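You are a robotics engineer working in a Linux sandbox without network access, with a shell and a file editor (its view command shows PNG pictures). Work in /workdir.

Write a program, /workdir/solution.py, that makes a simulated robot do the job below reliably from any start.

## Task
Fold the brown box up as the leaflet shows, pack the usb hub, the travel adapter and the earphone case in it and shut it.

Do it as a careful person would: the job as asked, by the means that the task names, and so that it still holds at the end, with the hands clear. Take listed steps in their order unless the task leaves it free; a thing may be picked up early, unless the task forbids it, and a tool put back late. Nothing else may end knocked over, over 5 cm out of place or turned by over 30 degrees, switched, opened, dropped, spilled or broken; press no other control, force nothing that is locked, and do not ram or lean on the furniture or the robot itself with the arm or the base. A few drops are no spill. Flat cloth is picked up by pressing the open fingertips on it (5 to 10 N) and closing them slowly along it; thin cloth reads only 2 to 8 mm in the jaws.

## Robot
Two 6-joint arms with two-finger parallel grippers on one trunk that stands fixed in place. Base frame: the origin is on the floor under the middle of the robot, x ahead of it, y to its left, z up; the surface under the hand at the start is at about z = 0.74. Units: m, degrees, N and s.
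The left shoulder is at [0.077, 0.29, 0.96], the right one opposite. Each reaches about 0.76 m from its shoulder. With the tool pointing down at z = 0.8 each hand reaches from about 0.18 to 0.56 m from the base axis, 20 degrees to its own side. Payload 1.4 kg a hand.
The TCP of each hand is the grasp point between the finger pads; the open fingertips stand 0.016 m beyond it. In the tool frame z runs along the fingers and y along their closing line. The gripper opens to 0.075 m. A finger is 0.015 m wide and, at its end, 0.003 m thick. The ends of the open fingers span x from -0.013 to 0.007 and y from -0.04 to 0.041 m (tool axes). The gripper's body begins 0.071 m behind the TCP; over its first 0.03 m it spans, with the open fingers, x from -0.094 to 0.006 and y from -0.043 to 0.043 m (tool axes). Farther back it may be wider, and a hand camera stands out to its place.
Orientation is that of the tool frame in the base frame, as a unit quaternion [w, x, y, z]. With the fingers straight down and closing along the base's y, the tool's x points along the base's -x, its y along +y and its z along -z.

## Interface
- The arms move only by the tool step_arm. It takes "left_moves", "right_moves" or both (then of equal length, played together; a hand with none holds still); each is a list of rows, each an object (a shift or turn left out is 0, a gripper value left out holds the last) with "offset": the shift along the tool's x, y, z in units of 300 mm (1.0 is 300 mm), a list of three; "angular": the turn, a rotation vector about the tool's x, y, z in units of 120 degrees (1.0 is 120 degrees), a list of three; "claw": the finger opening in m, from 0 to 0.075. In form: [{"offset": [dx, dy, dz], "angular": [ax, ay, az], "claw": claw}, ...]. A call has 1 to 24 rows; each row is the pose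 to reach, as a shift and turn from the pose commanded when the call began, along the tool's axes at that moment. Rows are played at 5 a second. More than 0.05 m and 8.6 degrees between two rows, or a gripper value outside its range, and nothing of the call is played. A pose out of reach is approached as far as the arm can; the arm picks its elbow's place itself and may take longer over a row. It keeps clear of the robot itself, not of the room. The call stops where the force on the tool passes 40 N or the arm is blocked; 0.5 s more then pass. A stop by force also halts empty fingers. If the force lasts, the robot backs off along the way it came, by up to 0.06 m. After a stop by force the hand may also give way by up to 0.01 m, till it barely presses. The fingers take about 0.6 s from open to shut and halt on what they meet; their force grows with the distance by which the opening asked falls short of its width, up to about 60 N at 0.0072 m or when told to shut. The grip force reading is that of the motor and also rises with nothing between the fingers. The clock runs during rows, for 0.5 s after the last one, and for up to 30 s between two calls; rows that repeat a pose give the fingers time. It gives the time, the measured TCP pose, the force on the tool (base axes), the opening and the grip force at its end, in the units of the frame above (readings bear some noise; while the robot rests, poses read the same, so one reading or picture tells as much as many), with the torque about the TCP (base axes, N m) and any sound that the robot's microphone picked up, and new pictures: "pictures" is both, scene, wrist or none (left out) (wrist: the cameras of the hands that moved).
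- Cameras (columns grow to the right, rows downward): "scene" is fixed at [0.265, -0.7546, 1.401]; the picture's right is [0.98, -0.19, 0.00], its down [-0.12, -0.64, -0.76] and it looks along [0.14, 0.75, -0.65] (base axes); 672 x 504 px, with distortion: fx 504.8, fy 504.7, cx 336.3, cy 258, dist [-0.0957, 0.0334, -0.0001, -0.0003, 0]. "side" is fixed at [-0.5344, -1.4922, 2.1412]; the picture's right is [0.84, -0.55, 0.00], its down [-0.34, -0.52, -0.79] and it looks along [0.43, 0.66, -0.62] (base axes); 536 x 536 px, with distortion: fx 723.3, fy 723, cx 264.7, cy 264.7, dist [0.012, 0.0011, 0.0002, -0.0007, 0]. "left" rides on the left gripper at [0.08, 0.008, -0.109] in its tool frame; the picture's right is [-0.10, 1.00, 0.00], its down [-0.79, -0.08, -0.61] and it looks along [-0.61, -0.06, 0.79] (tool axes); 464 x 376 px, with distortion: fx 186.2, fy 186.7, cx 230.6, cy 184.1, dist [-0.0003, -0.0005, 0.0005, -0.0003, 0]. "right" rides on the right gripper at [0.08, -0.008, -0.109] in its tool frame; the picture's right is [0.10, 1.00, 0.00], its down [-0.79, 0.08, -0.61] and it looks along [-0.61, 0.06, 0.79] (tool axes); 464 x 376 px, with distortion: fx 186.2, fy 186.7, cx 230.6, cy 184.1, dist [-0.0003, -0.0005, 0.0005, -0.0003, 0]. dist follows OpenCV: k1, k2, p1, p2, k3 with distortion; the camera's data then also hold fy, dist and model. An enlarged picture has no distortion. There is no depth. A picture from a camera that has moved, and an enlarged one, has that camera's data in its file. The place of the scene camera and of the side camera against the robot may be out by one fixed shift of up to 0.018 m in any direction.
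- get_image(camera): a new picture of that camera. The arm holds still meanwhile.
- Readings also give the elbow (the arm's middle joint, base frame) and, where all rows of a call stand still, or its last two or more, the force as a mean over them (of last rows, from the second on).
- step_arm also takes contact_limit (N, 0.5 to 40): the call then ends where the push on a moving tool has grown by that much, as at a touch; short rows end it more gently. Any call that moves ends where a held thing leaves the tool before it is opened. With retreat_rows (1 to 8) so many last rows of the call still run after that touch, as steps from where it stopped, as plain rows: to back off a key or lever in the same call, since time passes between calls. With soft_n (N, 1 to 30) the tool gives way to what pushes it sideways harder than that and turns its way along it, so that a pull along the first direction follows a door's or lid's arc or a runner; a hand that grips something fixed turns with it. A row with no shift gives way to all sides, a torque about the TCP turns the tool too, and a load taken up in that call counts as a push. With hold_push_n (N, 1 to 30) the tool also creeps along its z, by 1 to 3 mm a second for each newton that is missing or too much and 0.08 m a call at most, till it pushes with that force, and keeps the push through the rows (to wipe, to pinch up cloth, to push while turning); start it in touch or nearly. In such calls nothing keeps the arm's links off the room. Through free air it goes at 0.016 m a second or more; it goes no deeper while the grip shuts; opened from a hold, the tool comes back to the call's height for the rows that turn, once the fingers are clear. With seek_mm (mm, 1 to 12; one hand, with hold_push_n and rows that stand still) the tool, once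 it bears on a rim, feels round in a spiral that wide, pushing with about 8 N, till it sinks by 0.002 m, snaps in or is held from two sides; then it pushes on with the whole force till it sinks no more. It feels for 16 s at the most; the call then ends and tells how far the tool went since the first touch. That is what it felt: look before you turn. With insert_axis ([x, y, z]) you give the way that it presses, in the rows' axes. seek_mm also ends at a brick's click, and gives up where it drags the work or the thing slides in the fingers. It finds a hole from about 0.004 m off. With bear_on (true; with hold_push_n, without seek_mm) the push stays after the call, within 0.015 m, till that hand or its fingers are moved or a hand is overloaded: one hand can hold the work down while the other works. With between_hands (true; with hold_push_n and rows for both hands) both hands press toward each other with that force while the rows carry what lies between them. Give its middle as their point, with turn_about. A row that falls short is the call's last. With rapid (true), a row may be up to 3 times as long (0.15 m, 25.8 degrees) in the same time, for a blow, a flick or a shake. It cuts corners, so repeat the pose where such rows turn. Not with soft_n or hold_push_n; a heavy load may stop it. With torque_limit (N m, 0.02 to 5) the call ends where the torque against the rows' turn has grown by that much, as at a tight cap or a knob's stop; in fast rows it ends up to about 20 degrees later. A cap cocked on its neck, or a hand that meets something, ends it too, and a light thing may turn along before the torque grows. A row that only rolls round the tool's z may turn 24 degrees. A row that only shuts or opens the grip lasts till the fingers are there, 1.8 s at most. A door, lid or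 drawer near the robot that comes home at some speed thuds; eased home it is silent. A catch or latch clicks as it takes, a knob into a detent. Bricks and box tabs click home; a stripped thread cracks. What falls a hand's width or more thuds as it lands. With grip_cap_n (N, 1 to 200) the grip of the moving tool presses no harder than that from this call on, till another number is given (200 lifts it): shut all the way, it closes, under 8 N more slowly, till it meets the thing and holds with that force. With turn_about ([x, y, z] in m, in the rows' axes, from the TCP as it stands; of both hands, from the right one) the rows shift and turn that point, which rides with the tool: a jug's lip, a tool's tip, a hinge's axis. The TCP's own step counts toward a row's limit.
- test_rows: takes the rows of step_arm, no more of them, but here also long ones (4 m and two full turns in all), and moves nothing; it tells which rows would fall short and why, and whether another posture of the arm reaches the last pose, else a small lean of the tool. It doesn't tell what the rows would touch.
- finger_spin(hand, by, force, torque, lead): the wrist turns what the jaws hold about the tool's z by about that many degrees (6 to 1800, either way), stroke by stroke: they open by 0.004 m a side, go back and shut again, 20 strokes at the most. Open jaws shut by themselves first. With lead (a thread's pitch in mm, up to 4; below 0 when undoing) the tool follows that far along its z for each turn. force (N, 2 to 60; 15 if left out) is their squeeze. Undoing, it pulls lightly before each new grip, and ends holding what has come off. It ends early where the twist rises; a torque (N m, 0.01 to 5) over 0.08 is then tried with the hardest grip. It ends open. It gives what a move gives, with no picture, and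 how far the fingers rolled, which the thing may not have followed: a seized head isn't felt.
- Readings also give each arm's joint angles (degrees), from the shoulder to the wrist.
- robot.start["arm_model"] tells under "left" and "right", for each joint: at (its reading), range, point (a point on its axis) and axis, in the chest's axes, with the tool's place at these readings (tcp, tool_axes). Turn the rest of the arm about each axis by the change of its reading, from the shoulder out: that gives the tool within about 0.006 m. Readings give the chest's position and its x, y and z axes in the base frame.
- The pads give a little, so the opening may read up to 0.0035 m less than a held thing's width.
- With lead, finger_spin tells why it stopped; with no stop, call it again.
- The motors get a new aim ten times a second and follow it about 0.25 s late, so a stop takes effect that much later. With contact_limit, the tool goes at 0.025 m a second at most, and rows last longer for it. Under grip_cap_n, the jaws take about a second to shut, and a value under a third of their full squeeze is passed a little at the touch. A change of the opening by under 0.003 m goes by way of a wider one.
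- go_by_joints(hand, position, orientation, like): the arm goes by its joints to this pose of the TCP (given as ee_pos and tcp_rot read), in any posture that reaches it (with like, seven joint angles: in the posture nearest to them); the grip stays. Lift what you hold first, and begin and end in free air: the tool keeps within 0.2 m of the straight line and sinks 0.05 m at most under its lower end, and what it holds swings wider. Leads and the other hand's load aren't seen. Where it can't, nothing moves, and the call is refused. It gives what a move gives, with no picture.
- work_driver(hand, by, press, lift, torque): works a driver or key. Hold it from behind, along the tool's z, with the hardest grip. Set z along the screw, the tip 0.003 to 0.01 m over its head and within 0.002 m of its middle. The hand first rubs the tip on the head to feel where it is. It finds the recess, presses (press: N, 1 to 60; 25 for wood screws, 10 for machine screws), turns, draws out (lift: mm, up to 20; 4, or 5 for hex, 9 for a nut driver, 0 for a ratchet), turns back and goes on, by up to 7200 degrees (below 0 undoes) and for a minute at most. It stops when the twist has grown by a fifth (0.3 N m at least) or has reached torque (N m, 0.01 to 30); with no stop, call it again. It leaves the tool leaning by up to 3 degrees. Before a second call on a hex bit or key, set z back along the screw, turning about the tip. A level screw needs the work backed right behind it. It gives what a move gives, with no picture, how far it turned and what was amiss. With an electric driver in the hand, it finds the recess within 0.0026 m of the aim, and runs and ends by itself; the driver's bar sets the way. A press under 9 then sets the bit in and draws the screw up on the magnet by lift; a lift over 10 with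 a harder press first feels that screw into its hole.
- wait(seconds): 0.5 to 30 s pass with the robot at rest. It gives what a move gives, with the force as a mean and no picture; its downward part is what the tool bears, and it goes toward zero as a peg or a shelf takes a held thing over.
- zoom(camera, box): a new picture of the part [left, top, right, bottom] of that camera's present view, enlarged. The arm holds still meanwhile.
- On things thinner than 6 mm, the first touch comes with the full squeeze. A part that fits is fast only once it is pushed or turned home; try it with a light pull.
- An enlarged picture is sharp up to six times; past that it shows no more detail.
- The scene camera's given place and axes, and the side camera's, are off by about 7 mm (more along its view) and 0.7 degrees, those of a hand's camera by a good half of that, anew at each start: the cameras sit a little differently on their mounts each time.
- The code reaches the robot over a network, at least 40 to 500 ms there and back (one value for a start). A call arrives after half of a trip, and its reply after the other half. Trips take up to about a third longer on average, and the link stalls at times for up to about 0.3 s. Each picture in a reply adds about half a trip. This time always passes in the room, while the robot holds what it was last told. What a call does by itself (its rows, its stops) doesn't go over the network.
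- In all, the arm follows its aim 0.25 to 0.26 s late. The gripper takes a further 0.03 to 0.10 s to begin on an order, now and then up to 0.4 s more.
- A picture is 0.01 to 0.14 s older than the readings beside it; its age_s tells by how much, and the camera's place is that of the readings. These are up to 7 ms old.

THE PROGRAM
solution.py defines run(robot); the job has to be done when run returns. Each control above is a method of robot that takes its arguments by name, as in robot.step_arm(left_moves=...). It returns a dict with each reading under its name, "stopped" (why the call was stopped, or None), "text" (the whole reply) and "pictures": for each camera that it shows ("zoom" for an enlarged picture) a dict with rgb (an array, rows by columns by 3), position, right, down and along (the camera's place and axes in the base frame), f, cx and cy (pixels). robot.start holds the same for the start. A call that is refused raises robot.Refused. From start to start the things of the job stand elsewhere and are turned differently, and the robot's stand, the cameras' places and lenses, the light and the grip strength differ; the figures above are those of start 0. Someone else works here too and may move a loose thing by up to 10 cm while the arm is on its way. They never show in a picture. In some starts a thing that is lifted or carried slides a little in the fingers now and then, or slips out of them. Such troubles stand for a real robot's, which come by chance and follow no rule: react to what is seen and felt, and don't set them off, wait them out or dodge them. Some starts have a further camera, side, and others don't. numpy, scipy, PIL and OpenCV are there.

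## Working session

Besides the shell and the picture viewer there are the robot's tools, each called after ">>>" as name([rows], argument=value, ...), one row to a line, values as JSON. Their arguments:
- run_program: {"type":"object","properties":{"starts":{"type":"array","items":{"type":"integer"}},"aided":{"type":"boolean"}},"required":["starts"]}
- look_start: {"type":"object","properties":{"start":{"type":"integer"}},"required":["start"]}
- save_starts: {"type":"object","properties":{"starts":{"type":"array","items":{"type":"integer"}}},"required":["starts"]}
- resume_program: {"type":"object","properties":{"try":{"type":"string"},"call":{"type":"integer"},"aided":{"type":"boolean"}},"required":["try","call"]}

Start 0 reads:
clock: 0.0
left_ee_pos: [0.3057, 0.1335, 0.9957]
left_tcp_rot: [0.004, 0.007, 1.0, -0.008]
left_wrist_force: [0.3, 0.3, -0.2]
left_torque: [0.0, 0.0, 0.01]
left_width: 0.075
left_gripper_force: 0.0
left_joint angles: [29.7, 12.9, 0.0, 86.5, 79.7, 89.4, 28.9]
left_elbow: [0.129, 0.261, 1.217]
right_ee_pos: [0.2988, -0.1488, 1.0015]
right_tcp_rot: [0.002, -0.005, 1.0, 0.013]
right_wrist_force: [-0.1, -0.1, 0.4]
right_torque: [0.03, 0.01, 0.03]
right_width: 0.075
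right_gripper_force: 0.1
right_joint angles: [27.6, 10.0, 0.0, 88.8, 80.3, 88.7, 27.0]
right_elbow: [0.1181, -0.269, 1.2201]
chest position: [-0.0001, 0.0001, 0.96]
chest axes: [[1.0, -0.0004, 0.0], [0.0004, 1.0, 0.0], [0.0, 0.0, 1.0]]
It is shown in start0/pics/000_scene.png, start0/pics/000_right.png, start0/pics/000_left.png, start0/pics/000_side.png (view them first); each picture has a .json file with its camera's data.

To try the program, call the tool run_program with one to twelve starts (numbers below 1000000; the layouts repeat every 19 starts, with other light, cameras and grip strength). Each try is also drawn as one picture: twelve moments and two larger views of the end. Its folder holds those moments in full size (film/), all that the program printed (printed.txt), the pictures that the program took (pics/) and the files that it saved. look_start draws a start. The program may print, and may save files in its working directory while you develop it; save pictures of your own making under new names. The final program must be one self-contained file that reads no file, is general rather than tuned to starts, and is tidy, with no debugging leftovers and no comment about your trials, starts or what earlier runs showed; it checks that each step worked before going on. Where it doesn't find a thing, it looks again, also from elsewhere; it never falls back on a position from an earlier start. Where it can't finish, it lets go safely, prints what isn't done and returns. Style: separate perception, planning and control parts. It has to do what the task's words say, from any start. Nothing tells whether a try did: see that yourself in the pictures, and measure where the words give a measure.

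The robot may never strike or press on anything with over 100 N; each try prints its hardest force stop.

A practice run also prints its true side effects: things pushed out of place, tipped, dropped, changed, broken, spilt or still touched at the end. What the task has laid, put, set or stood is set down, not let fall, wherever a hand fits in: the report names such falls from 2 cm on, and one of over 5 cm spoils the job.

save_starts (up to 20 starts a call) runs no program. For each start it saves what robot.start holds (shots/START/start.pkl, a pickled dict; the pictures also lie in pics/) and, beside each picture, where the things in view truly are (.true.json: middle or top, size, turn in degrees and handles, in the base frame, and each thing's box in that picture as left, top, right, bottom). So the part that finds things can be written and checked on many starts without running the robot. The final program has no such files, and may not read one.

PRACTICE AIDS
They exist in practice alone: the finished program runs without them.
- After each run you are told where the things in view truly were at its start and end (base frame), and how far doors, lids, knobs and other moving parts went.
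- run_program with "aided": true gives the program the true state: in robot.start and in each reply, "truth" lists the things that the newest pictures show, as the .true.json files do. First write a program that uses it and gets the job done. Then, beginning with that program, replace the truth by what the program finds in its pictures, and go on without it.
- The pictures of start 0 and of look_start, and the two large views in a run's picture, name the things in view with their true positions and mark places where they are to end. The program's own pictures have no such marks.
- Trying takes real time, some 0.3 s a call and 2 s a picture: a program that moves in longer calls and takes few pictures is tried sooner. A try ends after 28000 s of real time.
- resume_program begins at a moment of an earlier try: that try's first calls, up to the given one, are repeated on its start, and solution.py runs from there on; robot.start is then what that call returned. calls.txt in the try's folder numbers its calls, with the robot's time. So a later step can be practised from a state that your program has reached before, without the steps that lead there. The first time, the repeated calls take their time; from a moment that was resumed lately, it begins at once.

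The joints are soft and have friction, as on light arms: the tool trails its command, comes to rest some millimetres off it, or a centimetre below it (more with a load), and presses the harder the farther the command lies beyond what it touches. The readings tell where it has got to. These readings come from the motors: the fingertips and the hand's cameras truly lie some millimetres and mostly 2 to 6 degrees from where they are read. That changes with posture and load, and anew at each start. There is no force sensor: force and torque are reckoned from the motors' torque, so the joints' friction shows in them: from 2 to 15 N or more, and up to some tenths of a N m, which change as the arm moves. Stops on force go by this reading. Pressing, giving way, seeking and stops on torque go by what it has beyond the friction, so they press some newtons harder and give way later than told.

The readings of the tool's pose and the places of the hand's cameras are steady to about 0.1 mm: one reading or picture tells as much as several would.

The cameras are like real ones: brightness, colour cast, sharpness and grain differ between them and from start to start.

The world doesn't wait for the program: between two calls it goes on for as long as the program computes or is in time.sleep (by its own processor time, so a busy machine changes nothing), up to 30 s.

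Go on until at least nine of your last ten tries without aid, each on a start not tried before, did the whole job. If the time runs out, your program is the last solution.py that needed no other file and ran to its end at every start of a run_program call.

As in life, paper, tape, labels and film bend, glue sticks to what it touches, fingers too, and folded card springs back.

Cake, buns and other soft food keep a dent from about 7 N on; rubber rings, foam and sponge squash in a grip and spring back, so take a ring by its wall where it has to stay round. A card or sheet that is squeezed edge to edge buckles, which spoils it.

```bash
cd /workdir; ls -laR . | head -50; cat start0/pics/*.json | head -150; nproc; free -g; python3 -V
```

```text
.:
total 16
drwxr-xr-x  4 agent agent 4096 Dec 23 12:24 .
drwxr-xr-x 22 root  root  4096 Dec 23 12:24 ..
drwxr-xr-x  2 agent agent 4096 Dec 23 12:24 pics
drwxr-xr-x  3 agent agent 4096 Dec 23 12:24 start0

./pics:
total 8
drwxr-xr-x 2 agent agent 4096 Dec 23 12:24 .
drwxr-xr-x 4 agent agent 4096 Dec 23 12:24 ..

./start0:
total 12
drwxr-xr-x 3 agent agent 4096 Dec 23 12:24 .
drwxr-xr-x 4 agent agent 4096 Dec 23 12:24 ..
drwxr-xr-x 2 agent agent 4096 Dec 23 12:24 pics

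./start0/pics:
total 1472
drwxr-xr-x 2 agent agent   4096 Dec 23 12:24 .
drwxr-xr-x 3 agent agent   4096 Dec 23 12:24 ..
-rw-r--r-- 1 agent agent    278 Jan  1  1970 000_left.json
-rw-r--r-- 1 agent agent 257042 Jan  1  1970 000_left.png
-rw-r--r-- 1 agent agent    278 Jan  1  1970 000_right.json
-rw-r--r-- 1 agent agent 295249 Jan  1  1970 000_right.png
-rw-r--r-- 1 agent agent    277 Jan  1  1970 000_scene.json
-rw-r--r-- 1 agent agent 526707 Jan  1  1970 000_scene.png
-rw-r--r-- 1 agent agent    277 Jan  1  1970 000_side.json
-rw-r--r-- 1 agent agent 395372 Jan  1  1970 000_side.png
{"position": [0.2247, 0.1435, 1.104], "right": [0.1128, 0.9935, -0.0161], "down": [0.7802, -0.0785, 0.6205], "along": [0.6152, -0.0826, -0.784], "f": 186.2, "cx": 230.6, "cy": 184.1, "fy": 186.7, "dist": [-0.0003, -0.0005, 0.0005, -0.0003, 0], "model": "radial", "age_s": 0.033}{"position": [0.2174, -0.1604, 1.1104], "right": [-0.1052, 0.9941, 0.0249], "down": [0.7845, 0.0676, 0.6164], "along": [0.6112, 0.0844, -0.787], "f": 186.2, "cx": 230.6, "cy": 184.1, "fy": 186.7, "dist": [-0.0003, -0.0005, 0.0005, -0.0003, 0], "model": "radial", "age_s": 0.016}{"position": [0.265, -0.7546, 1.401], "right": [0.9821, -0.1882, 0.0], "down": [-0.1226, -0.6399, -0.7586], "along": [0.1428, 0.7451, -0.6515], "f": 504.8, "cx": 336.3, "cy": 258.0, "fy": 504.7, "dist": [-0.0957, 0.0334, -0.0001, -0.0003, 0], "model": "radial", "age_s": 0.041}{"position": [-0.5344, -1.4922, 2.1412], "right": [0.8352, -0.5499, 0.0], "down": [-0.3391, -0.5151, -0.7872], "along": [0.4328, 0.6575, -0.6167], "f": 723.3, "cx": 264.7, "cy": 264.7, "fy": 723.0, "dist": [0.012, 0.0011, 0.0002, -0.0007, 0], "model": "radial", "age_s": 0.029}2
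               total        used        free      shared  buff/cache   available
Mem:               3           0           3           0           0           3
Swap:              0           0           0
Python 3.13.15
```

View /workdir/start0/pics/000_scene.png

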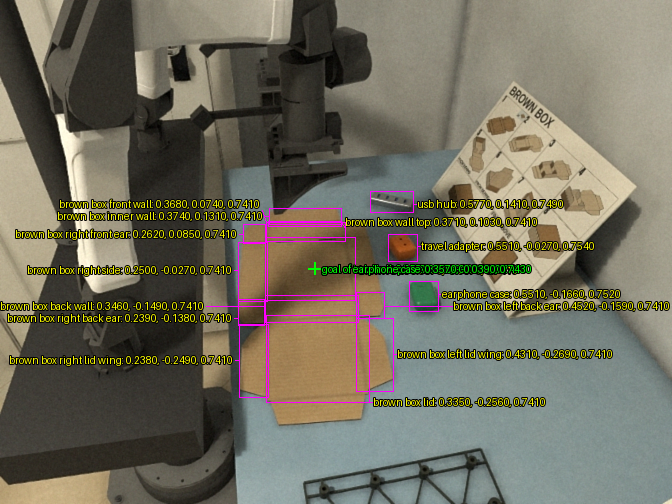

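View /workdir/start0/pics/000_right.png

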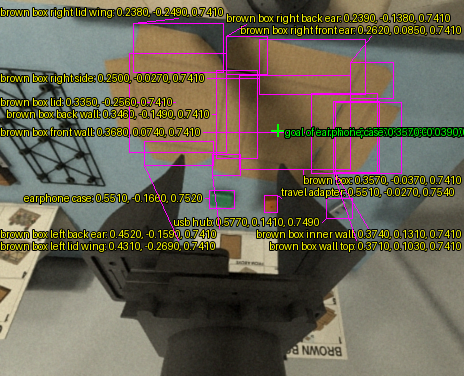

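View /workdir/start0/pics/000_left.png

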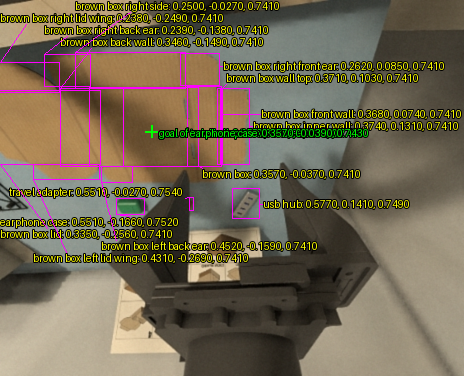

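View /workdir/start0/pics/000_side.png

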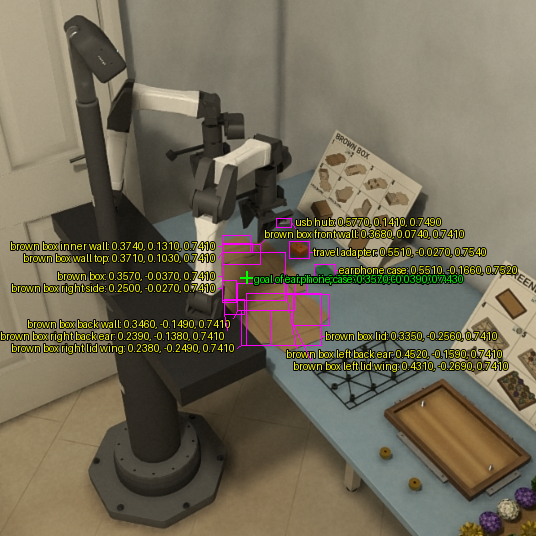

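>>> save_starts(starts=[0,1,2,3,4,5,6,7,8,9,10,11,12,13,14,15,16,17,18])

```text
shots/0: start.pkl, pics/000_scene.true.json, pics/000_right.true.json, pics/000_left.true.json, pics/000_side.true.json
shots/1: start.pkl, pics/000_scene.true.json, pics/000_right.true.json, pics/000_left.true.json, pics/000_side.true.json
shots/2: start.pkl, pics/000_scene.true.json, pics/000_right.true.json, pics/000_left.true.json, pics/000_side.true.json
shots/3: start.pkl, pics/000_scene.true.json, pics/000_right.true.json, pics/000_left.true.json, pics/000_side.true.json
shots/4: start.pkl, pics/000_scene.true.json, pics/000_right.true.json, pics/000_left.true.json, pics/000_side.true.json
shots/5: start.pkl, pics/000_scene.true.json, pics/000_right.true.json, pics/000_left.true.json, pics/000_side.true.json
shots/6: start.pkl, pics/000_scene.true.json, pics/000_right.true.json, pics/000_left.true.json, pics/000_side.true.json
shots/7: start.pkl, pics/000_scene.true.json, pics/000_right.true.json, pics/000_left.true.json, pics/000_side.true.json
shots/8: start.pkl, pics/000_scene.true.json, pics/000_right.true.json, pics/000_left.true.json, pics/000_side.true.json
shots/9: start.pkl, pics/000_scene.true.json, pics/000_right.true.json, pics/000_left.true.json, pics/000_side.true.json
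shots/10: start.pkl, pics/000_scene.true.json, pics/000_right.true.json, pics/000_left.true.json, pics/000_side.true.json
shots/11: start.pkl, pics/000_scene.true.json, pics/000_right.true.json, pics/000_left.true.json, pics/000_side.true.json
shots/12: start.pkl, pics/000_scene.true.json, pics/000_right.true.json, pics/000_left.true.json, pics/000_side.true.json
shots/13: start.pkl, pics/000_scene.true.json, pics/000_right.true.json, pics/000_left.true.json, pics/000_side.true.json
shots/14: start.pkl, pics/000_scene.true.json, pics/000_right.true.json, pics/000_left.true.json, pics/000_side.true.json
shots/15: start.pkl, pics/000_scene.true.json, pics/000_right.true.json, pics/000_left.true.json, pics/000_side.true.json
shots/16: start.pkl, pics/000_scene.true.json, pics/000_right.true.json, pics/000_left.true.json, pics/000_side.true.json
shots/17: start.pkl, pics/000_scene.true.json, pics/000_right.true.json, pics/000_left.true.json, pics/000_side.true.json
shots/18: start.pkl, pics/000_scene.true.json, pics/000_right.true.json, pics/000_left.true.json, pics/000_side.true.json
```

```bash
cd /workdir; cat > solution.py <<'EOF'
import numpy as np, pickle
from PIL import Image
def run(robot):
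    s=robot.start
    for k,v in s.items():
        if k not in('pictures',): print(k, v)
    for i,b in enumerate([[425,70,645,330],[470,75,580,185],[430,120,540,230],[530,120,640,230],[480,170,590,280],[480,220,590,330],[225,180,425,430]]):
        r=robot.zoom(camera='scene',box=b)
        print(r['text'])
        Image.fromarray(r['pictures']['zoom']['rgb']).save('z%d.png'%i)
EOF
```

```text
(no output)
```

>>> run_program(starts=[0], aided=true)

```text
start 0: the program ran to its end; ended at 3 s after 7 calls; force stops 0; side effects: none; picture: runs/002_start0/film.png
truly, at the start (base frame, m): brown box middle [0.357, -0.037, 0.741], turned 174.0 degrees; usb hub middle [0.577, 0.141, 0.749], turned -31.0 degrees; brown box inside top [0.357, -0.039, 0.743], turned 174.0 degrees; travel adapter middle [0.551, -0.027, 0.754], turned 99.0 degrees; earphone case middle [0.551, -0.166, 0.752], turned 84.0 degrees; brown box right front ear middle [0.262, 0.085, 0.741], turned to -0.0 degrees (shut 90.0, open 0.0); brown box back wall middle [0.346, -0.149, 0.741], turned to -0.0 degrees (shut 90.0, open 0.0); brown box inner wall middle [0.374, 0.131, 0.741], turned to -0.0 degrees (shut 90.0, open 0.0); brown box wall top middle [0.371, 0.103, 0.741], turned to -0.0 degrees (shut 90.0, open 0.0); brown box right back ear middle [0.239, -0.138, 0.741], turned to 0.0 degrees (shut 90.0, open 0.0); brown box front wall middle [0.368, 0.074, 0.741], turned to -0.0 degrees (shut 90.0, open 0.0); brown box lid middle [0.335, -0.256, 0.741], turned to 0.0 degrees (shut 90.0, open 0.0); brown box right lid wing middle [0.238, -0.249, 0.741], turned to 0.0 degrees (shut 90.0, open 0.0); brown box right side middle [0.25, -0.027, 0.741], turned to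 -0.0 degrees (shut 90.0, open 0.0); brown box left back ear middle [0.452, -0.159, 0.741], turned to 0.0 degrees (shut 90.0, open 0.0); brown box left lid wing middle [0.431, -0.269, 0.741], turned to 0.0 degrees (shut 90.0, open 0.0)
truly, at the end (base frame, m): brown box middle [0.357, -0.037, 0.741], turned 174.0 degrees; usb hub middle [0.577, 0.141, 0.749], turned -31.0 degrees; brown box inside top [0.357, -0.039, 0.743], turned 174.0 degrees; travel adapter middle [0.551, -0.027, 0.754], turned 99.0 degrees; earphone case middle [0.551, -0.166, 0.752], turned 84.0 degrees; brown box right front ear middle [0.262, 0.085, 0.741], turned to -0.0 degrees (shut 90.0, open 0.0); brown box back wall middle [0.346, -0.149, 0.741], turned to -0.0 degrees (shut 90.0, open 0.0); brown box inner wall middle [0.374, 0.131, 0.741], turned to -0.0 degrees (shut 90.0, open 0.0); brown box wall top middle [0.371, 0.103, 0.741], turned to -0.0 degrees (shut 90.0, open 0.0); brown box right back ear middle [0.239, -0.138, 0.741], turned to 0.0 degrees (shut 90.0, open 0.0); brown box front wall middle [0.368, 0.074, 0.741], turned to -0.0 degrees (shut 90.0, open 0.0); brown box lid middle [0.335, -0.256, 0.741], turned to 0.0 degrees (shut 90.0, open 0.0); brown box right lid wing middle [0.238, -0.249, 0.741], turned to 0.0 degrees (shut 90.0, open 0.0); brown box right side middle [0.25, -0.027, 0.741], turned to -0.0 degrees (shut 90.0, open 0.0); brown box left back ear middle [0.452, -0.159, 0.741], turned to 0.0 degrees (shut 90.0, open 0.0); brown box left lid wing middle [0.431, -0.269, 0.741], turned to 0.0 degrees (shut 90.0, open 0.0)
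truly, parts that move: brown box right front ear turns from 90 (shut) to 0 (open) degrees: -0 at the start, -0 to -0 on the way, -0 at the end; brown box back wall turns from 90 (shut) to 0 (open) degrees: -0 at the start, -0 to -0 on the way, -0 at the end; brown box inner wall turns from 90 (shut) to 0 (open) degrees: -0 at the start, -0 to -0 on the way, -0 at the end; brown box wall top turns from 90 (shut) to 0 (open) degrees: -0 at the start, -0 to -0 on the way, -0 at the end; brown box right back ear turns from 90 (shut) to 0 (open) degrees: 0 at the start, 0 to 0 on the way, 0 at the end; brown box front wall turns from 90 (shut) to 0 (open) degrees: -0 at the start, -0 to -0 on the way, -0 at the end; brown box lid turns from 90 (shut) to 0 (open) degrees: 0 at the start, 0 to 0 on the way, 0 at the end; brown box right lid wing turns from 90 (shut) to 0 (open) degrees: 0 at the start, 0 to 0 on the way, 0 at the end
99, 0.0], 'pivot': [0.258, -0.248, 0.741], 'now': 0.0, 'shut_open': [90.0, 0.0]}, {'name': 'brown box right side', 'centre': [0.25, -0.027, 0.741], 'moves': 'turns', 'axis': [0.1, 0.99, 0.0], 'pivot': [0.276, -0.029, 0.741], 'now': -0.0, 'shut_open': [90.0, 0.0]}, {'name': 'brown box left back ear', 'centre': [0.452, -0.159, 0.741], 'handles': [[0.44, -0.18, 0.741]], 'moves': 'turns', 'axis': [-0.99, 0.1, 0.0], 'pivot': [0.456, -0.131, 0.741], 'now': 0.0, 'shut_open': [90.0, 0.0]}, {'name': 'brown box left lid wing', 'centre': [0.431, -0.269, 0.741], 'handles': [[0.445, -0.282, 0.741]], 'moves': 'turns', 'axis': [-0.1, -0.99, 0.0], 'pivot': [0.412, -0.263, 0.741], 'now': 0.0, 'shut_open': [90.0, 0.0]}]
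arm_model {'left': {'at': [29.66, 12.89, 0.0, 86.53, 79.67, 89.44, 28.92], 'range': [[-148.0, 173.0], [-88.0, 118.0], [0.0, 0.0], [2.0, 175.0], [-88.0, 88.0], [2.0, 178.0], [-118.0, 118.0]], 'point': [[0.06, 0.3, -0.0409], [0.0774, 0.2901, 0.0], [0.0774, 0.2901, 0.0], [0.1286, 0.2609, 0.2573], [0.3471, 0.1365, 0.2764], [0.3825, 0.1164, 0.2031], [0.3485, 0.1353, 0.1671]], 'axis': [[0.0, 0.0, -1.0], [0.4948, 0.869, 0.0], [0.0, 0.0, 0.0], [0.4948, 0.869, 0.0], [0.4948, 0.869, 0.0], [0.8689, -0.4947, 0.0158], [-0.0089, 0.0164, 0.9998]], 'slides': [False, False, False, False, False, False, False], 'tcp': [0.3056, 0.1338, 0.0358], 'tool_axes': [[-0.9999, 0.0129, -0.0091], [0.0131, 0.9998, -0.0163], [0.0089, -0.0164, -0.9998]]}, 'right': {'at': [27.57, 10.03, 0.0, 88.76, 80.35, 88.73, 27.0], 'range': [[-148.0, 173.0], [-88.0, 118.0], [0.0, 0.0], [2.0, 175.0], [-88.0, 88.0], [2.0, 178.0], [-118.0, 118.0]], 'point': [[0.06, -0.3, -0.0409], [0.0777, -0.2907, 0.0], [0.0777, -0.2907, 0.0], [0.1185, -0.2694, 0.26], [0.3412, -0.1531, 0.2818], [0.3772, -0.1343, 0.2084], [0.3423, -0.1517, 0.1726]], 'axis': [[0.0, 0.0, 1.0], [-0.4629, 0.8864, 0.0], [0.0, 0.0, 0.0], [-0.4629, 0.8864, 0.0], [-0.4629, 0.8864, 0.0], [-0.8863, -0.4628, -0.0151], [0.0031, 0.0266, -0.9996]], 'slides': [False, False, False, False, False, False, False], 'tcp': [0.2987, -0.1487, 0.0415], 'tool_axes': [[-0.9999, -0.0101, -0.0034], [-0.0102, 0.9996, 0.0265], [0.0031, 0.0266, -0.9996]]}}
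1.86 times; it has an f, cx and cy of its own
4.38 times; it has an f, cx and cy of its own
4.48 times; it has an f, cx and cy of its own
4.39 times; it has an f, cx and cy of its own
4.48 times; it has an f, cx and cy of its own
4.48 times; it has an f, cx and cy of its own
2.00 times; it has an f, cx and cy of its own
```

```bash
cd /workdir; ls -R runs | head -50; cat runs/002_start0/printed.txt | head -c 9000; cat runs/002_start0/calls.txt; ls shots/0 shots/0/pics
```

```text
runs:
002_start0

runs/002_start0:
calls.txt
film
film.png
pics
printed.txt
solution.py
z0.png
z1.png
z2.png
z3.png
z4.png
z5.png
z6.png

runs/002_start0/film:
00_0s.png
01_0s.png
02_0s.png
03_0s.png
04_0s.png
05_0s.png
06_3s.png
07_3s.png
08_3s.png
09_3s.png
10_3s.png
11_3s.png

runs/002_start0/pics:
000_left.json
000_left.png
000_right.json
000_right.png
000_scene.json
000_scene.png
000_side.json
000_side.png
001_zoom.json
001_zoom.png
002_zoom.json
002_zoom.png
003_zoom.json
003_zoom.png
004_zoom.json
004_zoom.png
005_zoom.json
stopped None
text clock: 0.0
left_ee_pos: [0.3057, 0.1335, 0.9957]
left_tcp_rot: [0.004, 0.007, 1.0, -0.008]
left_wrist_force: [0.3, 0.3, -0.2]
left_torque: [0.0, 0.0, 0.01]
left_width: 0.075
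left_gripper_force: 0.0
left_joint angles: [29.7, 12.9, 0.0, 86.5, 79.7, 89.4, 28.9]
left_elbow: [0.129, 0.261, 1.217]
right_ee_pos: [0.2988, -0.1488, 1.0015]
right_tcp_rot: [0.002, -0.005, 1.0, 0.013]
right_wrist_force: [-0.1, -0.1, 0.4]
right_torque: [0.03, 0.01, 0.03]
right_width: 0.075
right_gripper_force: 0.1
right_joint angles: [27.6, 10.0, 0.0, 88.8, 80.3, 88.7, 27.0]
right_elbow: [0.1181, -0.269, 1.2201]
chest position: [-0.0001, 0.0001, 0.96]
chest axes: [[1.0, -0.0004, 0.0], [0.0004, 1.0, 0.0], [0.0, 0.0, 1.0]]
clock 0.0
left_ee_pos [0.3057, 0.1335, 0.9957]
left_tcp_rot [0.004, 0.007, 1.0, -0.008]
left_wrist_force [0.3, 0.3, -0.2]
left_torque [0.0, 0.0, 0.01]
left_width 0.075
left_gripper_force 0.0
left_joint angles [29.7, 12.9, 0.0, 86.5, 79.7, 89.4, 28.9]
left_elbow [0.129, 0.261, 1.217]
right_ee_pos [0.2988, -0.1488, 1.0015]
right_tcp_rot [0.002, -0.005, 1.0, 0.013]
right_wrist_force [-0.1, -0.1, 0.4]
right_torque [0.03, 0.01, 0.03]
right_width 0.075
right_gripper_force 0.1
right_joint angles [27.6, 10.0, 0.0, 88.8, 80.3, 88.7, 27.0]
right_elbow [0.1181, -0.269, 1.2201]
chest position [-0.0001, 0.0001, 0.96]
chest axes [[1.0, -0.0004, 0.0], [0.0004, 1.0, 0.0], [0.0, 0.0, 1.0]]
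truth [{'name': 'brown box', 'centre': [0.357, -0.037, 0.741], 'size': [0.163, 0.173, 0.003], 'yaw': 174.0, 'tilt': 0, 'foot_top_z': [0.74, 0.743]}, {'name': 'usb hub', 'centre': [0.577, 0.141, 0.749], 'size': [0.095, 0.032, 0.018], 'yaw': -31.0, 'tilt': 0, 'foot_top_z': [0.74, 0.758]}, {'name': 'brown box inside', 'top': [0.357, -0.039, 0.743], 'size': [0.136, 0.136], 'yaw': 174.0}, {'name': 'travel adapter', 'centre': [0.551, -0.027, 0.754], 'size': [0.052, 0.04, 0.028], 'yaw': 99.0, 'tilt': 0, 'foot_top_z': [0.74, 0.768]}, {'name': 'earphone case', 'centre': [0.551, -0.166, 0.752], 'size': [0.062, 0.044, 0.024], 'yaw': 84.0, 'tilt': 0, 'foot_top_z': [0.74, 0.764]}, {'name': 'brown box right front ear', 'centre': [0.262, 0.085, 0.741], 'handles': [[0.268, 0.107, 0.741]], 'moves': 'turns', 'axis': [0.99, -0.1, 0.0], 'pivot': [0.258, 0.056, 0.741], 'now': -0.0, 'shut_open': [90.0, 0.0]}, {'name': 'brown box back wall', 'centre': [0.346, -0.149, 0.741], 'moves': 'turns', 'axis': [-0.99, 0.1, 0.0], 'pivot': [0.348, -0.124, 0.741], 'now': -0.0, 'shut_open': [90.0, 0.0]}, {'name': 'brown box inner wall', 'centre': [0.374, 0.131, 0.741], 'handles': [[0.376, 0.148, 0.741]], 'moves': 'turns', 'axis': [0.99, -0.1, 0.0], 'pivot': [0.372, 0.106, 0.741], 'now': -0.0, 'shut_open': [90.0, 0.0]}, {'name': 'brown box wall top', 'centre': [0.371, 0.103, 0.741], 'moves': 'turns', 'axis': [0.99, -0.1, 0.0], 'pivot': [0.371, 0.1, 0.741], 'now': -0.0, 'shut_open': [90.0, 0.0]}, {'name': 'brown box right back ear', 'centre': [0.239, -0.138, 0.741], 'handles': [[0.241, -0.16, 0.741]], 'moves': 'turns', 'axis': [-0.99, 0.1, 0.0], 'pivot': [0.241, -0.109, 0.741], 'now': 0.0, 'shut_open': [90.0, 0.0]}, {'name': 'brown box front wall', 'centre': [0.368, 0.074, 0.741], 'moves': 'turns', 'axis': [0.99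, -0.1, 0.0], 'pivot': [0.366, 0.049, 0.741], 'now': -0.0, 'shut_open': [90.0, 0.0]}, {'name': 'brown box lid', 'centre': [0.335, -0.256, 0.741], 'moves': 'turns', 'axis': [-0.99, 0.1, 0.0], 'pivot': [0.343, -0.174, 0.741], 'now': 0.0, 'shut_open': [90.0, 0.0]}, {'name': 'brown box right lid wing', 'centre': [0.238, -0.249, 0.741], 'handles': [[0.222, -0.259, 0.741]], 'moves': 'turns', 'axis': [0.1, 0.99, 0.0], 'pivot': [0.258, -0.248, 0.741], 'now': 0.0, 'shut_open': [90.0, 0.0]}, {'name': 'brown box right side', 'centre': [0.25, -0.027, 0.741], 'moves': 'turns', 'axis': [0.1, 0.99, 0.0], 'pivot': [0.276, -0.029, 0.741], 'now': -0.0, 'shut_open': [90.0, 0.0]}, {'name': 'brown box left back ear', 'centre': [0.452, -0.159, 0.741], 'handles': [[0.44, -0.18, 0.741]], 'moves': 'turns', 'axis': [-0.99, 0.1, 0.0], 'pivot': [0.456, -0.131, 0.741], 'now': 0.0, 'shut_open': [90.0, 0.0]}, {'name': 'brown box left lid wing', 'centre': [0.431, -0.269, 0.741], 'handles': [[0.445, -0.282, 0.741]], 'moves': 'turns', 'axis': [-0.1, -0.99, 0.0], 'pivot': [0.412, -0.263, 0.741], 'now': 0.0, 'shut_open': [90.0, 0.0]}]
arm_model {'left': {'at': [29.66, 12.89, 0.0, 86.53, 79.67, 89.44, 28.92], 'range': [[-148.0, 173.0], [-88.0, 118.0], [0.0, 0.0], [2.0, 175.0], [-88.0, 88.0], [2.0, 178.0], [-118.0, 118.0]], 'point': [[0.06, 0.3, -0.0409], [0.0774, 0.2901, 0.0], [0.0774, 0.2901, 0.0], [0.1286, 0.2609, 0.2573], [0.3471, 0.1365, 0.2764], [0.3825, 0.1164, 0.2031], [0.3485, 0.1353, 0.1671]], 'axis': [[0.0, 0.0, -1.0], [0.4948, 0.869, 0.0], [0.0, 0.0, 0.0], [0.4948, 0.869, 0.0], [0.4948, 0.869, 0.0], [0.8689, -0.4947, 0.0158], [-0.0089, 0.0164, 0.9998]], 'slides': [False, False, False, False, False, False, False], 'tcp': [0.3056, 0.1338, 0.0358], 'tool_axes': [[-0.9999, 0.0129, -0.0091], [0.0131,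 0.9998, -0.0163], [0.0089, -0.0164, -0.9998]]}, 'right': {'at': [27.57, 10.03, 0.0, 88.76, 80.35, 88.73, 27.0], 'range': [[-148.0, 173.0], [-88.0, 118.0], [0.0, 0.0], [2.0, 175.0], [-88.0, 88.0], [2.0, 178.0], [-118.0, 118.0]], 'point': [[0.06, -0.3, -0.0409], [0.0777, -0.2907, 0.0], [0.0777, -0.2907, 0.0], [0.1185, -0.2694, 0.26], [0.3412, -0.1531, 0.2818], [0.3772, -0.1343, 0.2084], [0.3423, -0.1517, 0.1726]], 'axis': [[0.0, 0.0, 1.0], [-0.4629, 0.8864, 0.0], [0.0, 0.0, 0.0], [-0.4629, 0.8864, 0.0], [-0.4629, 0.8864, 0.0], [-0.8863, -0.4628, -0.0151], [0.0031, 0.0266, -0.9996]], 'slides': [False, False, False, False, False, False, False], 'tcp': [0.2987, -0.1487, 0.0415], 'tool_axes': [[-0.9999, -0.0101, -0.0034], [-0.0102, 0.9996, 0.0265], [0.0031, 0.0266, -0.9996]]}}
1.86 times; it has an f, cx and cy of its own
4.38 times; it has an f, cx and cy of its own
4.48 times; it has an f, cx and cy of its own
4.39 times; it has an f, cx and cy of its own
4.48 times; it has an f, cx and cy of its own
4.48 times; it has an f, cx and cy of its own
2.00 times; it has an f, cx and cy of its own
1 0.1 s zoom
2 0.5 s zoom
3 0.9 s zoom
4 1.3 s zoom
5 1.7 s zoom
6 2.1 s zoom
7 2.5 s zoom
shots/0:
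pics
start.pkl

shots/0/pics:
000_left.json
000_left.png
000_left.true.json
000_right.json
000_right.png
000_right.true.json
000_scene.json
000_scene.png
000_scene.true.json
000_side.json
000_side.png
000_side.true.json
```

View /workdir/runs/002_start0/z0.png

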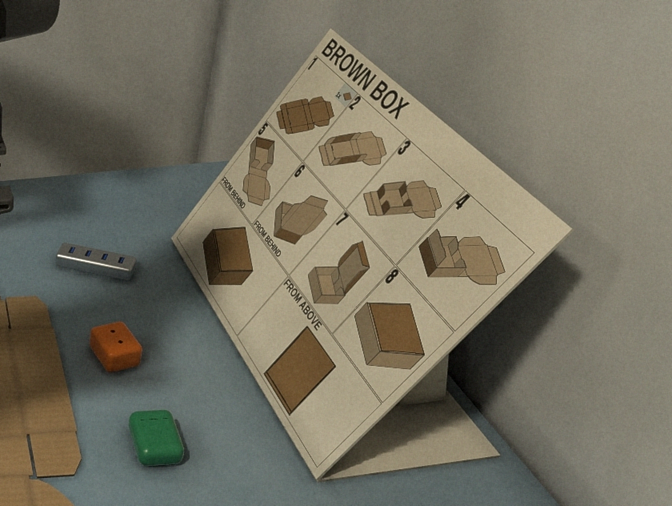

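View /workdir/runs/002_start0/z6.png

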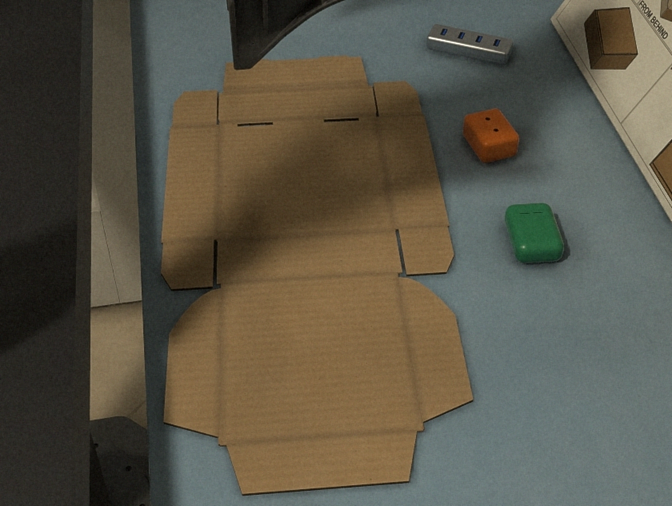

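```bash
cd /workdir; cat > sheet.py <<'EOF'
import pickle, numpy as np, json, glob
from PIL import Image
ims=[]
for i in range(19):
    s=pickle.load(open(f'shots/{i}/start.pkl','rb'))
    ims.append(s['pictures']['scene']['rgb'])
    T={}
    for f in glob.glob(f'shots/{i}/pics/*.true.json'):
        d=json.load(open(f))
        if i==0 and 'scene' in f: print(type(d), d if len(str(d))<600 else str(d)[:600])
        for t in (d if isinstance(d,list) else d['things']): T[t['name']]=t
    print(i, list(s['pictures']), s['pictures']['scene']['rgb'].shape, np.round(s['pictures']['scene']['position'],2), s['left_ee_pos'], s['right_ee_pos'])
    for n,t in T.items():
        if 'size' in t: print('    ',n,t.get('centre',t.get('top')),t['size'],t['yaw'])
    print('    ',len(T))
for k in range(0,19,6):
    W=Image.new('RGB',(672*3,504*2))
    for j,im in enumerate(ims[k:k+6]):
        W.paste(Image.fromarray(im),((j%3)*672,(j//3)*504))
    W.save(f'pics/sheet{k//6}.png')
EOF
python3 sheet.py
```

```text
<class 'dict'> {'time_s': 0.0, 'things': [{'name': 'brown box', 'centre': [0.357, -0.037, 0.741], 'size': [0.163, 0.173, 0.003], 'yaw': 174.0, 'tilt': 0, 'foot_top_z': [0.74, 0.743], 'box': [265, 237, 355, 300]}, {'name': 'usb hub', 'centre': [0.577, 0.141, 0.749], 'size': [0.095, 0.032, 0.018], 'yaw': -31.0, 'tilt': 0, 'foot_top_z': [0.74, 0.758], 'box': [370, 191, 413, 212]}, {'name': 'brown box inside', 'top': [0.357, -0.039, 0.743], 'size': [0.136, 0.136], 'yaw': 174.0}, {'name': 'travel adapter', 'centre': [0.551, -0.027, 0.754], 'size': [0.052, 0.04, 0.028], 'yaw': 99.0, 'tilt': 0, 'foot_top_z': [0.74,
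0 ['scene', 'right', 'left', 'side'] (504, 672, 3) [ 0.26 -0.75  1.4 ] [0.3057, 0.1335, 0.9957] [0.2988, -0.1488, 1.0015]
     brown box [0.357, -0.037, 0.741] [0.163, 0.173, 0.003] 174.0
     usb hub [0.577, 0.141, 0.749] [0.095, 0.032, 0.018] -31.0
     brown box inside [0.357, -0.039, 0.743] [0.136, 0.136] 174.0
     travel adapter [0.551, -0.027, 0.754] [0.052, 0.04, 0.028] 99.0
     earphone case [0.551, -0.166, 0.752] [0.062, 0.044, 0.024] 84.0
     16
1 ['scene', 'right', 'left', 'side'] (504, 672, 3) [0.23 0.13 1.83] [0.351, 0.4975, 0.9519] [0.3737, -0.1905, 0.95]
     brown box [0.357, -0.096, 0.741] [0.163, 0.173, 0.003] -175.0
     usb hub [0.551, 0.055, 0.749] [0.095, 0.032, 0.018] 100.0
     brown box inside [0.357, -0.098, 0.743] [0.136, 0.136] -175.0
     travel adapter [0.583, 0.181, 0.754] [0.052, 0.04, 0.028] -69.0
     earphone case [0.557, -0.272, 0.752] [0.062, 0.044, 0.024] 179.0
     16
2 ['scene', 'right', 'left', 'side'] (504, 672, 3) [-0.06 -0.87  1.67] [0.2581, 0.0844, 1.0015] [0.3106, -0.1178, 0.9502]
     brown box [0.395, -0.042, 0.741] [0.163, 0.173, 0.003] -153.0
     usb hub [0.587, 0.229, 0.749] [0.095, 0.032, 0.018] 70.0
     brown box inside [0.396, -0.044, 0.743] [0.136, 0.136] -153.0
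     travel adapter [0.602, 0.04, 0.754] [0.052, 0.04, 0.028] -133.0
     earphone case [0.603, -0.16, 0.754] [0.062, 0.044, 0.024] 119.0
     16
3 ['scene', 'right', 'left', 'side'] (504, 672, 3) [ 0.65 -0.67  1.53] [0.2638, 0.2972, 1.0092] [0.2706, -0.0061, 0.9505]
     brown box [0.379, 0.28, 0.742] [0.163, 0.173, 0.003] -178.0
     usb hub [0.511, 0.24, 0.752] [0.095, 0.032, 0.018] -107.0
     brown box inside [0.379, 0.279, 0.743] [0.136, 0.136] -178.0
     travel adapter [0.526, 0.134, 0.756] [0.052, 0.04, 0.028] -147.0
     earphone case [0.533, 0.007, 0.752] [0.062, 0.044, 0.024] -94.0
     16
4 ['scene', 'right', 'left', 'side'] (504, 672, 3) [0.27 0.5  1.52] [0.2578, 0.0857, 0.9997] [0.2969, -0.1505, 0.9762]
     brown box [0.392, 0.022, 0.741] [0.163, 0.173, 0.003] -174.0
     usb hub [0.598, 0.122, 0.749] [0.095, 0.032, 0.018] 83.0
     brown box inside [0.392, 0.02, 0.743] [0.136, 0.136] -174.0
     travel adapter [0.613, -0.211, 0.754] [0.052, 0.04, 0.028] 64.0
     earphone case [0.594, -0.066, 0.752] [0.062, 0.044, 0.024] -91.0
     16
5 ['scene', 'right', 'left', 'side'] (504, 672, 3) [ 0.32 -1.09  1.52] [0.3136, 0.1077, 0.9503] [0.3621, -0.1559, 0.9508]
     brown box [0.342, -0.063, 0.741] [0.163, 0.173, 0.003] -152.0
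     usb hub [0.523, 0.181, 0.749] [0.095, 0.032, 0.018] -92.0
     brown box inside [0.342, -0.064, 0.743] [0.136, 0.136] -152.0
     travel adapter [0.542, 0.03, 0.754] [0.052, 0.04, 0.028] -122.0
     earphone case [0.532, -0.227, 0.755] [0.062, 0.044, 0.024] -67.0
     16
6 ['scene', 'right', 'left', 'side'] (504, 672, 3) [ 0.2  -0.95  1.69] [0.36, 0.1648, 0.9503] [0.3088, -0.1221, 0.95]
     brown box [0.304, 0.0, 0.741] [0.163, 0.173, 0.003] -157.0
     usb hub [0.51, 0.148, 0.749] [0.095, 0.032, 0.018] 61.0
     brown box inside [0.304, -0.001, 0.743] [0.136, 0.136] -157.0
     travel adapter [0.516, 0.047, 0.754] [0.052, 0.04, 0.028] 24.0
     earphone case [0.594, -0.173, 0.752] [0.062, 0.044, 0.024] 66.0
     16
7 ['scene', 'right', 'left', 'side'] (504, 672, 3) [ 0.72 -0.44  1.54] [0.3081, 0.1345, 0.9825] [0.3082, -0.1277, 0.9503]
     brown box [0.366, 0.018, 0.741] [0.163, 0.173, 0.003] 166.0
     usb hub [0.527, 0.242, 0.749] [0.095, 0.032, 0.018] 126.0
     brown box inside [0.365, 0.016, 0.743] [0.136, 0.136] 166.0
     travel adapter [0.53, -0.091, 0.754] [0.052, 0.04, 0.028] -51.0
     earphone case [0.533, -0.241, 0.752] [0.062, 0.044, 0.024] -70.0
     16
8 ['scene', 'right', 'left', 'side'] (504, 672, 3) [ 0.52 -0.61  1.46] [0.3179, 0.2406, 0.9491] [0.2707, -0.0554, 0.9702]
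     brown box [0.315, 0.004, 0.741] [0.163, 0.173, 0.003] -169.0
     usb hub [0.467, 0.342, 0.749] [0.095, 0.032, 0.018] 60.0
     brown box inside [0.315, 0.002, 0.743] [0.136, 0.136] -169.0
     travel adapter [0.531, 0.153, 0.754] [0.052, 0.04, 0.028] -97.0
     earphone case [0.534, -0.095, 0.752] [0.062, 0.044, 0.024] 6.0
     16
9 ['scene', 'right', 'left', 'side'] (504, 672, 3) [ 0.33 -0.96  1.69] [0.3134, 0.1275, 0.9497] [0.3594, -0.1622, 0.9511]
     brown box [0.309, 0.004, 0.741] [0.163, 0.173, 0.003] 147.0
     usb hub [0.525, 0.104, 0.749] [0.095, 0.032, 0.018] -177.0
     brown box inside [0.308, 0.003, 0.743] [0.136, 0.136] 147.0
     travel adapter [0.509, -0.044, 0.754] [0.052, 0.04, 0.028] 167.0
     earphone case [0.454, -0.265, 0.752] [0.062, 0.044, 0.024] 38.0
     16
10 ['scene', 'right', 'left', 'side'] (504, 672, 3) [ 0.24 -0.62  1.44] [0.3231, 0.2262, 0.9483] [0.2673, -0.046, 0.9507]
     brown box [0.4, 0.048, 0.741] [0.163, 0.173, 0.003] -162.0
     usb hub [0.598, 0.205, 0.749] [0.095, 0.032, 0.018] 95.0
     brown box inside [0.401, 0.046, 0.743] [0.136, 0.136] -162.0
     travel adapter [0.577, 0.111, 0.754] [0.052, 0.04, 0.028] 100.0
     earphone case [0.59, -0.058, 0.754] [0.062, 0.044, 0.024] -165.0
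     16
11 ['scene', 'right', 'left', 'side'] (504, 672, 3) [ 0.08 -0.66  1.31] [0.3439, 0.1948, 0.9497] [0.3218, -0.0947, 0.9502]
     brown box [0.341, 0.015, 0.741] [0.163, 0.173, 0.003] -173.0
     usb hub [0.574, 0.154, 0.749] [0.095, 0.032, 0.018] -62.0
     brown box inside [0.341, 0.014, 0.743] [0.136, 0.136] -173.0
     travel adapter [0.476, 0.306, 0.754] [0.052, 0.04, 0.028] -91.0
     earphone case [0.573, -0.025, 0.752] [0.062, 0.044, 0.024] 65.0
     16
12 ['scene', 'right', 'left', 'side'] (504, 672, 3) [ 0.71 -0.41  1.51] [0.3557, 0.1779, 0.95] [0.3239, -0.0836, 0.9504]
     brown box [0.355, 0.055, 0.741] [0.163, 0.173, 0.003] 169.0
     usb hub [0.532, 0.189, 0.749] [0.095, 0.032, 0.018] 80.0
     brown box inside [0.355, 0.054, 0.743] [0.136, 0.136] 169.0
     travel adapter [0.547, -0.201, 0.754] [0.052, 0.04, 0.028] -66.0
     earphone case [0.515, 0.053, 0.754] [0.062, 0.044, 0.024] -49.0
     16
13 ['scene', 'right', 'left', 'side'] (504, 672, 3) [ 0.54 -0.67  1.3 ] [0.2897, 0.1653, 1.0006] [0.2571, -0.0855, 1.0012]
     brown box [0.303, 0.1, 0.741] [0.163, 0.173, 0.003] -158.0
     usb hub [0.482, 0.266, 0.749] [0.095, 0.032, 0.018] 13.0
     brown box inside [0.304, 0.099, 0.743] [0.136, 0.136] -158.0
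     travel adapter [0.514, 0.019, 0.754] [0.052, 0.04, 0.028] -86.0
     earphone case [0.524, -0.258, 0.752] [0.062, 0.044, 0.024] 42.0
     16
14 ['scene', 'right', 'left', 'side'] (504, 672, 3) [0.65 0.41 1.49] [0.2624, 0.0703, 1.0074] [0.2202, -0.5065, 0.9677]
     brown box [0.381, 0.022, 0.742] [0.163, 0.173, 0.003] -162.0
     usb hub [0.549, -0.068, 0.752] [0.095, 0.032, 0.018] 108.0
     brown box inside [0.381, 0.02, 0.743] [0.136, 0.136] -162.0
     travel adapter [0.558, -0.278, 0.756] [0.052, 0.04, 0.028] -99.0
     earphone case [0.489, -0.25, 0.755] [0.062, 0.044, 0.024] 83.0
     lattice grid [0.362, -0.545, 0.749] [0.255, 0.161, 0.018] 0.0
     16
15 ['scene', 'right', 'left', 'side'] (504, 672, 3) [ 0.65 -0.56  1.6 ] [0.3385, 0.2944, 0.9486] [0.3783, -0.4423, 0.9491]
     brown box [0.372, 0.149, 0.742] [0.163, 0.173, 0.003] -161.0
     usb hub [0.513, 0.419, 0.749] [0.095, 0.032, 0.018] 18.0
     brown box inside [0.373, 0.148, 0.743] [0.136, 0.136] -161.0
     travel adapter [0.546, 0.028, 0.756] [0.052, 0.04, 0.028] 121.0
     earphone case [0.518, -0.13, 0.755] [0.062, 0.044, 0.024] 125.0
     lattice grid [0.362, -0.395, 0.749] [0.255, 0.161, 0.018] 0.0
     16
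16 ['scene', 'right', 'left', 'side'] (504, 672, 3) [0.71 0.41 1.4 ] [0.2678, 0.049, 0.974] [0.3507, -0.1848, 0.9499]
     brown box [0.355, -0.095, 0.742] [0.163, 0.173, 0.003] -168.0
     usb hub [0.513, 0.123, 0.749] [0.095, 0.032, 0.018] -105.0
     brown box inside [0.356, -0.097, 0.743] [0.136, 0.136] -168.0
     travel adapter [0.546, -0.008, 0.754] [0.052, 0.04, 0.028] 177.0
     earphone case [0.516, -0.25, 0.754] [0.062, 0.044, 0.024] -59.0
     16
17 ['scene', 'right', 'left', 'side'] (504, 672, 3) [ 0.47 -0.55  1.39] [0.3504, 0.2443, 0.9706] [0.2689, -0.0496, 0.95]
     brown box [0.361, 0.14, 0.742] [0.163, 0.173, 0.003] 166.0
     usb hub [0.538, 0.159, 0.751] [0.095, 0.032, 0.018] 18.0
     brown box inside [0.361, 0.138, 0.743] [0.136, 0.136] 166.0
     travel adapter [0.543, 0.067, 0.754] [0.052, 0.04, 0.028] -134.0
     earphone case [0.53, -0.146, 0.752] [0.062, 0.044, 0.024] -69.0
     16
18 ['scene', 'right', 'left', 'side'] (504, 672, 3) [ 0.68 -0.53  1.46] [0.3291, 0.2173, 0.9495] [0.3208, -0.0955, 0.9497]
     brown box [0.32, 0.05, 0.741] [0.163, 0.173, 0.003] 178.0
     usb hub [0.53, 0.223, 0.749] [0.095, 0.032, 0.018] -22.0
     brown box inside [0.32, 0.049, 0.743] [0.136, 0.136] 178.0
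     travel adapter [0.522, 0.045, 0.754] [0.052, 0.04, 0.028] -100.0
     earphone case [0.527, -0.077, 0.752] [0.062, 0.044, 0.024] -64.0
     16
```

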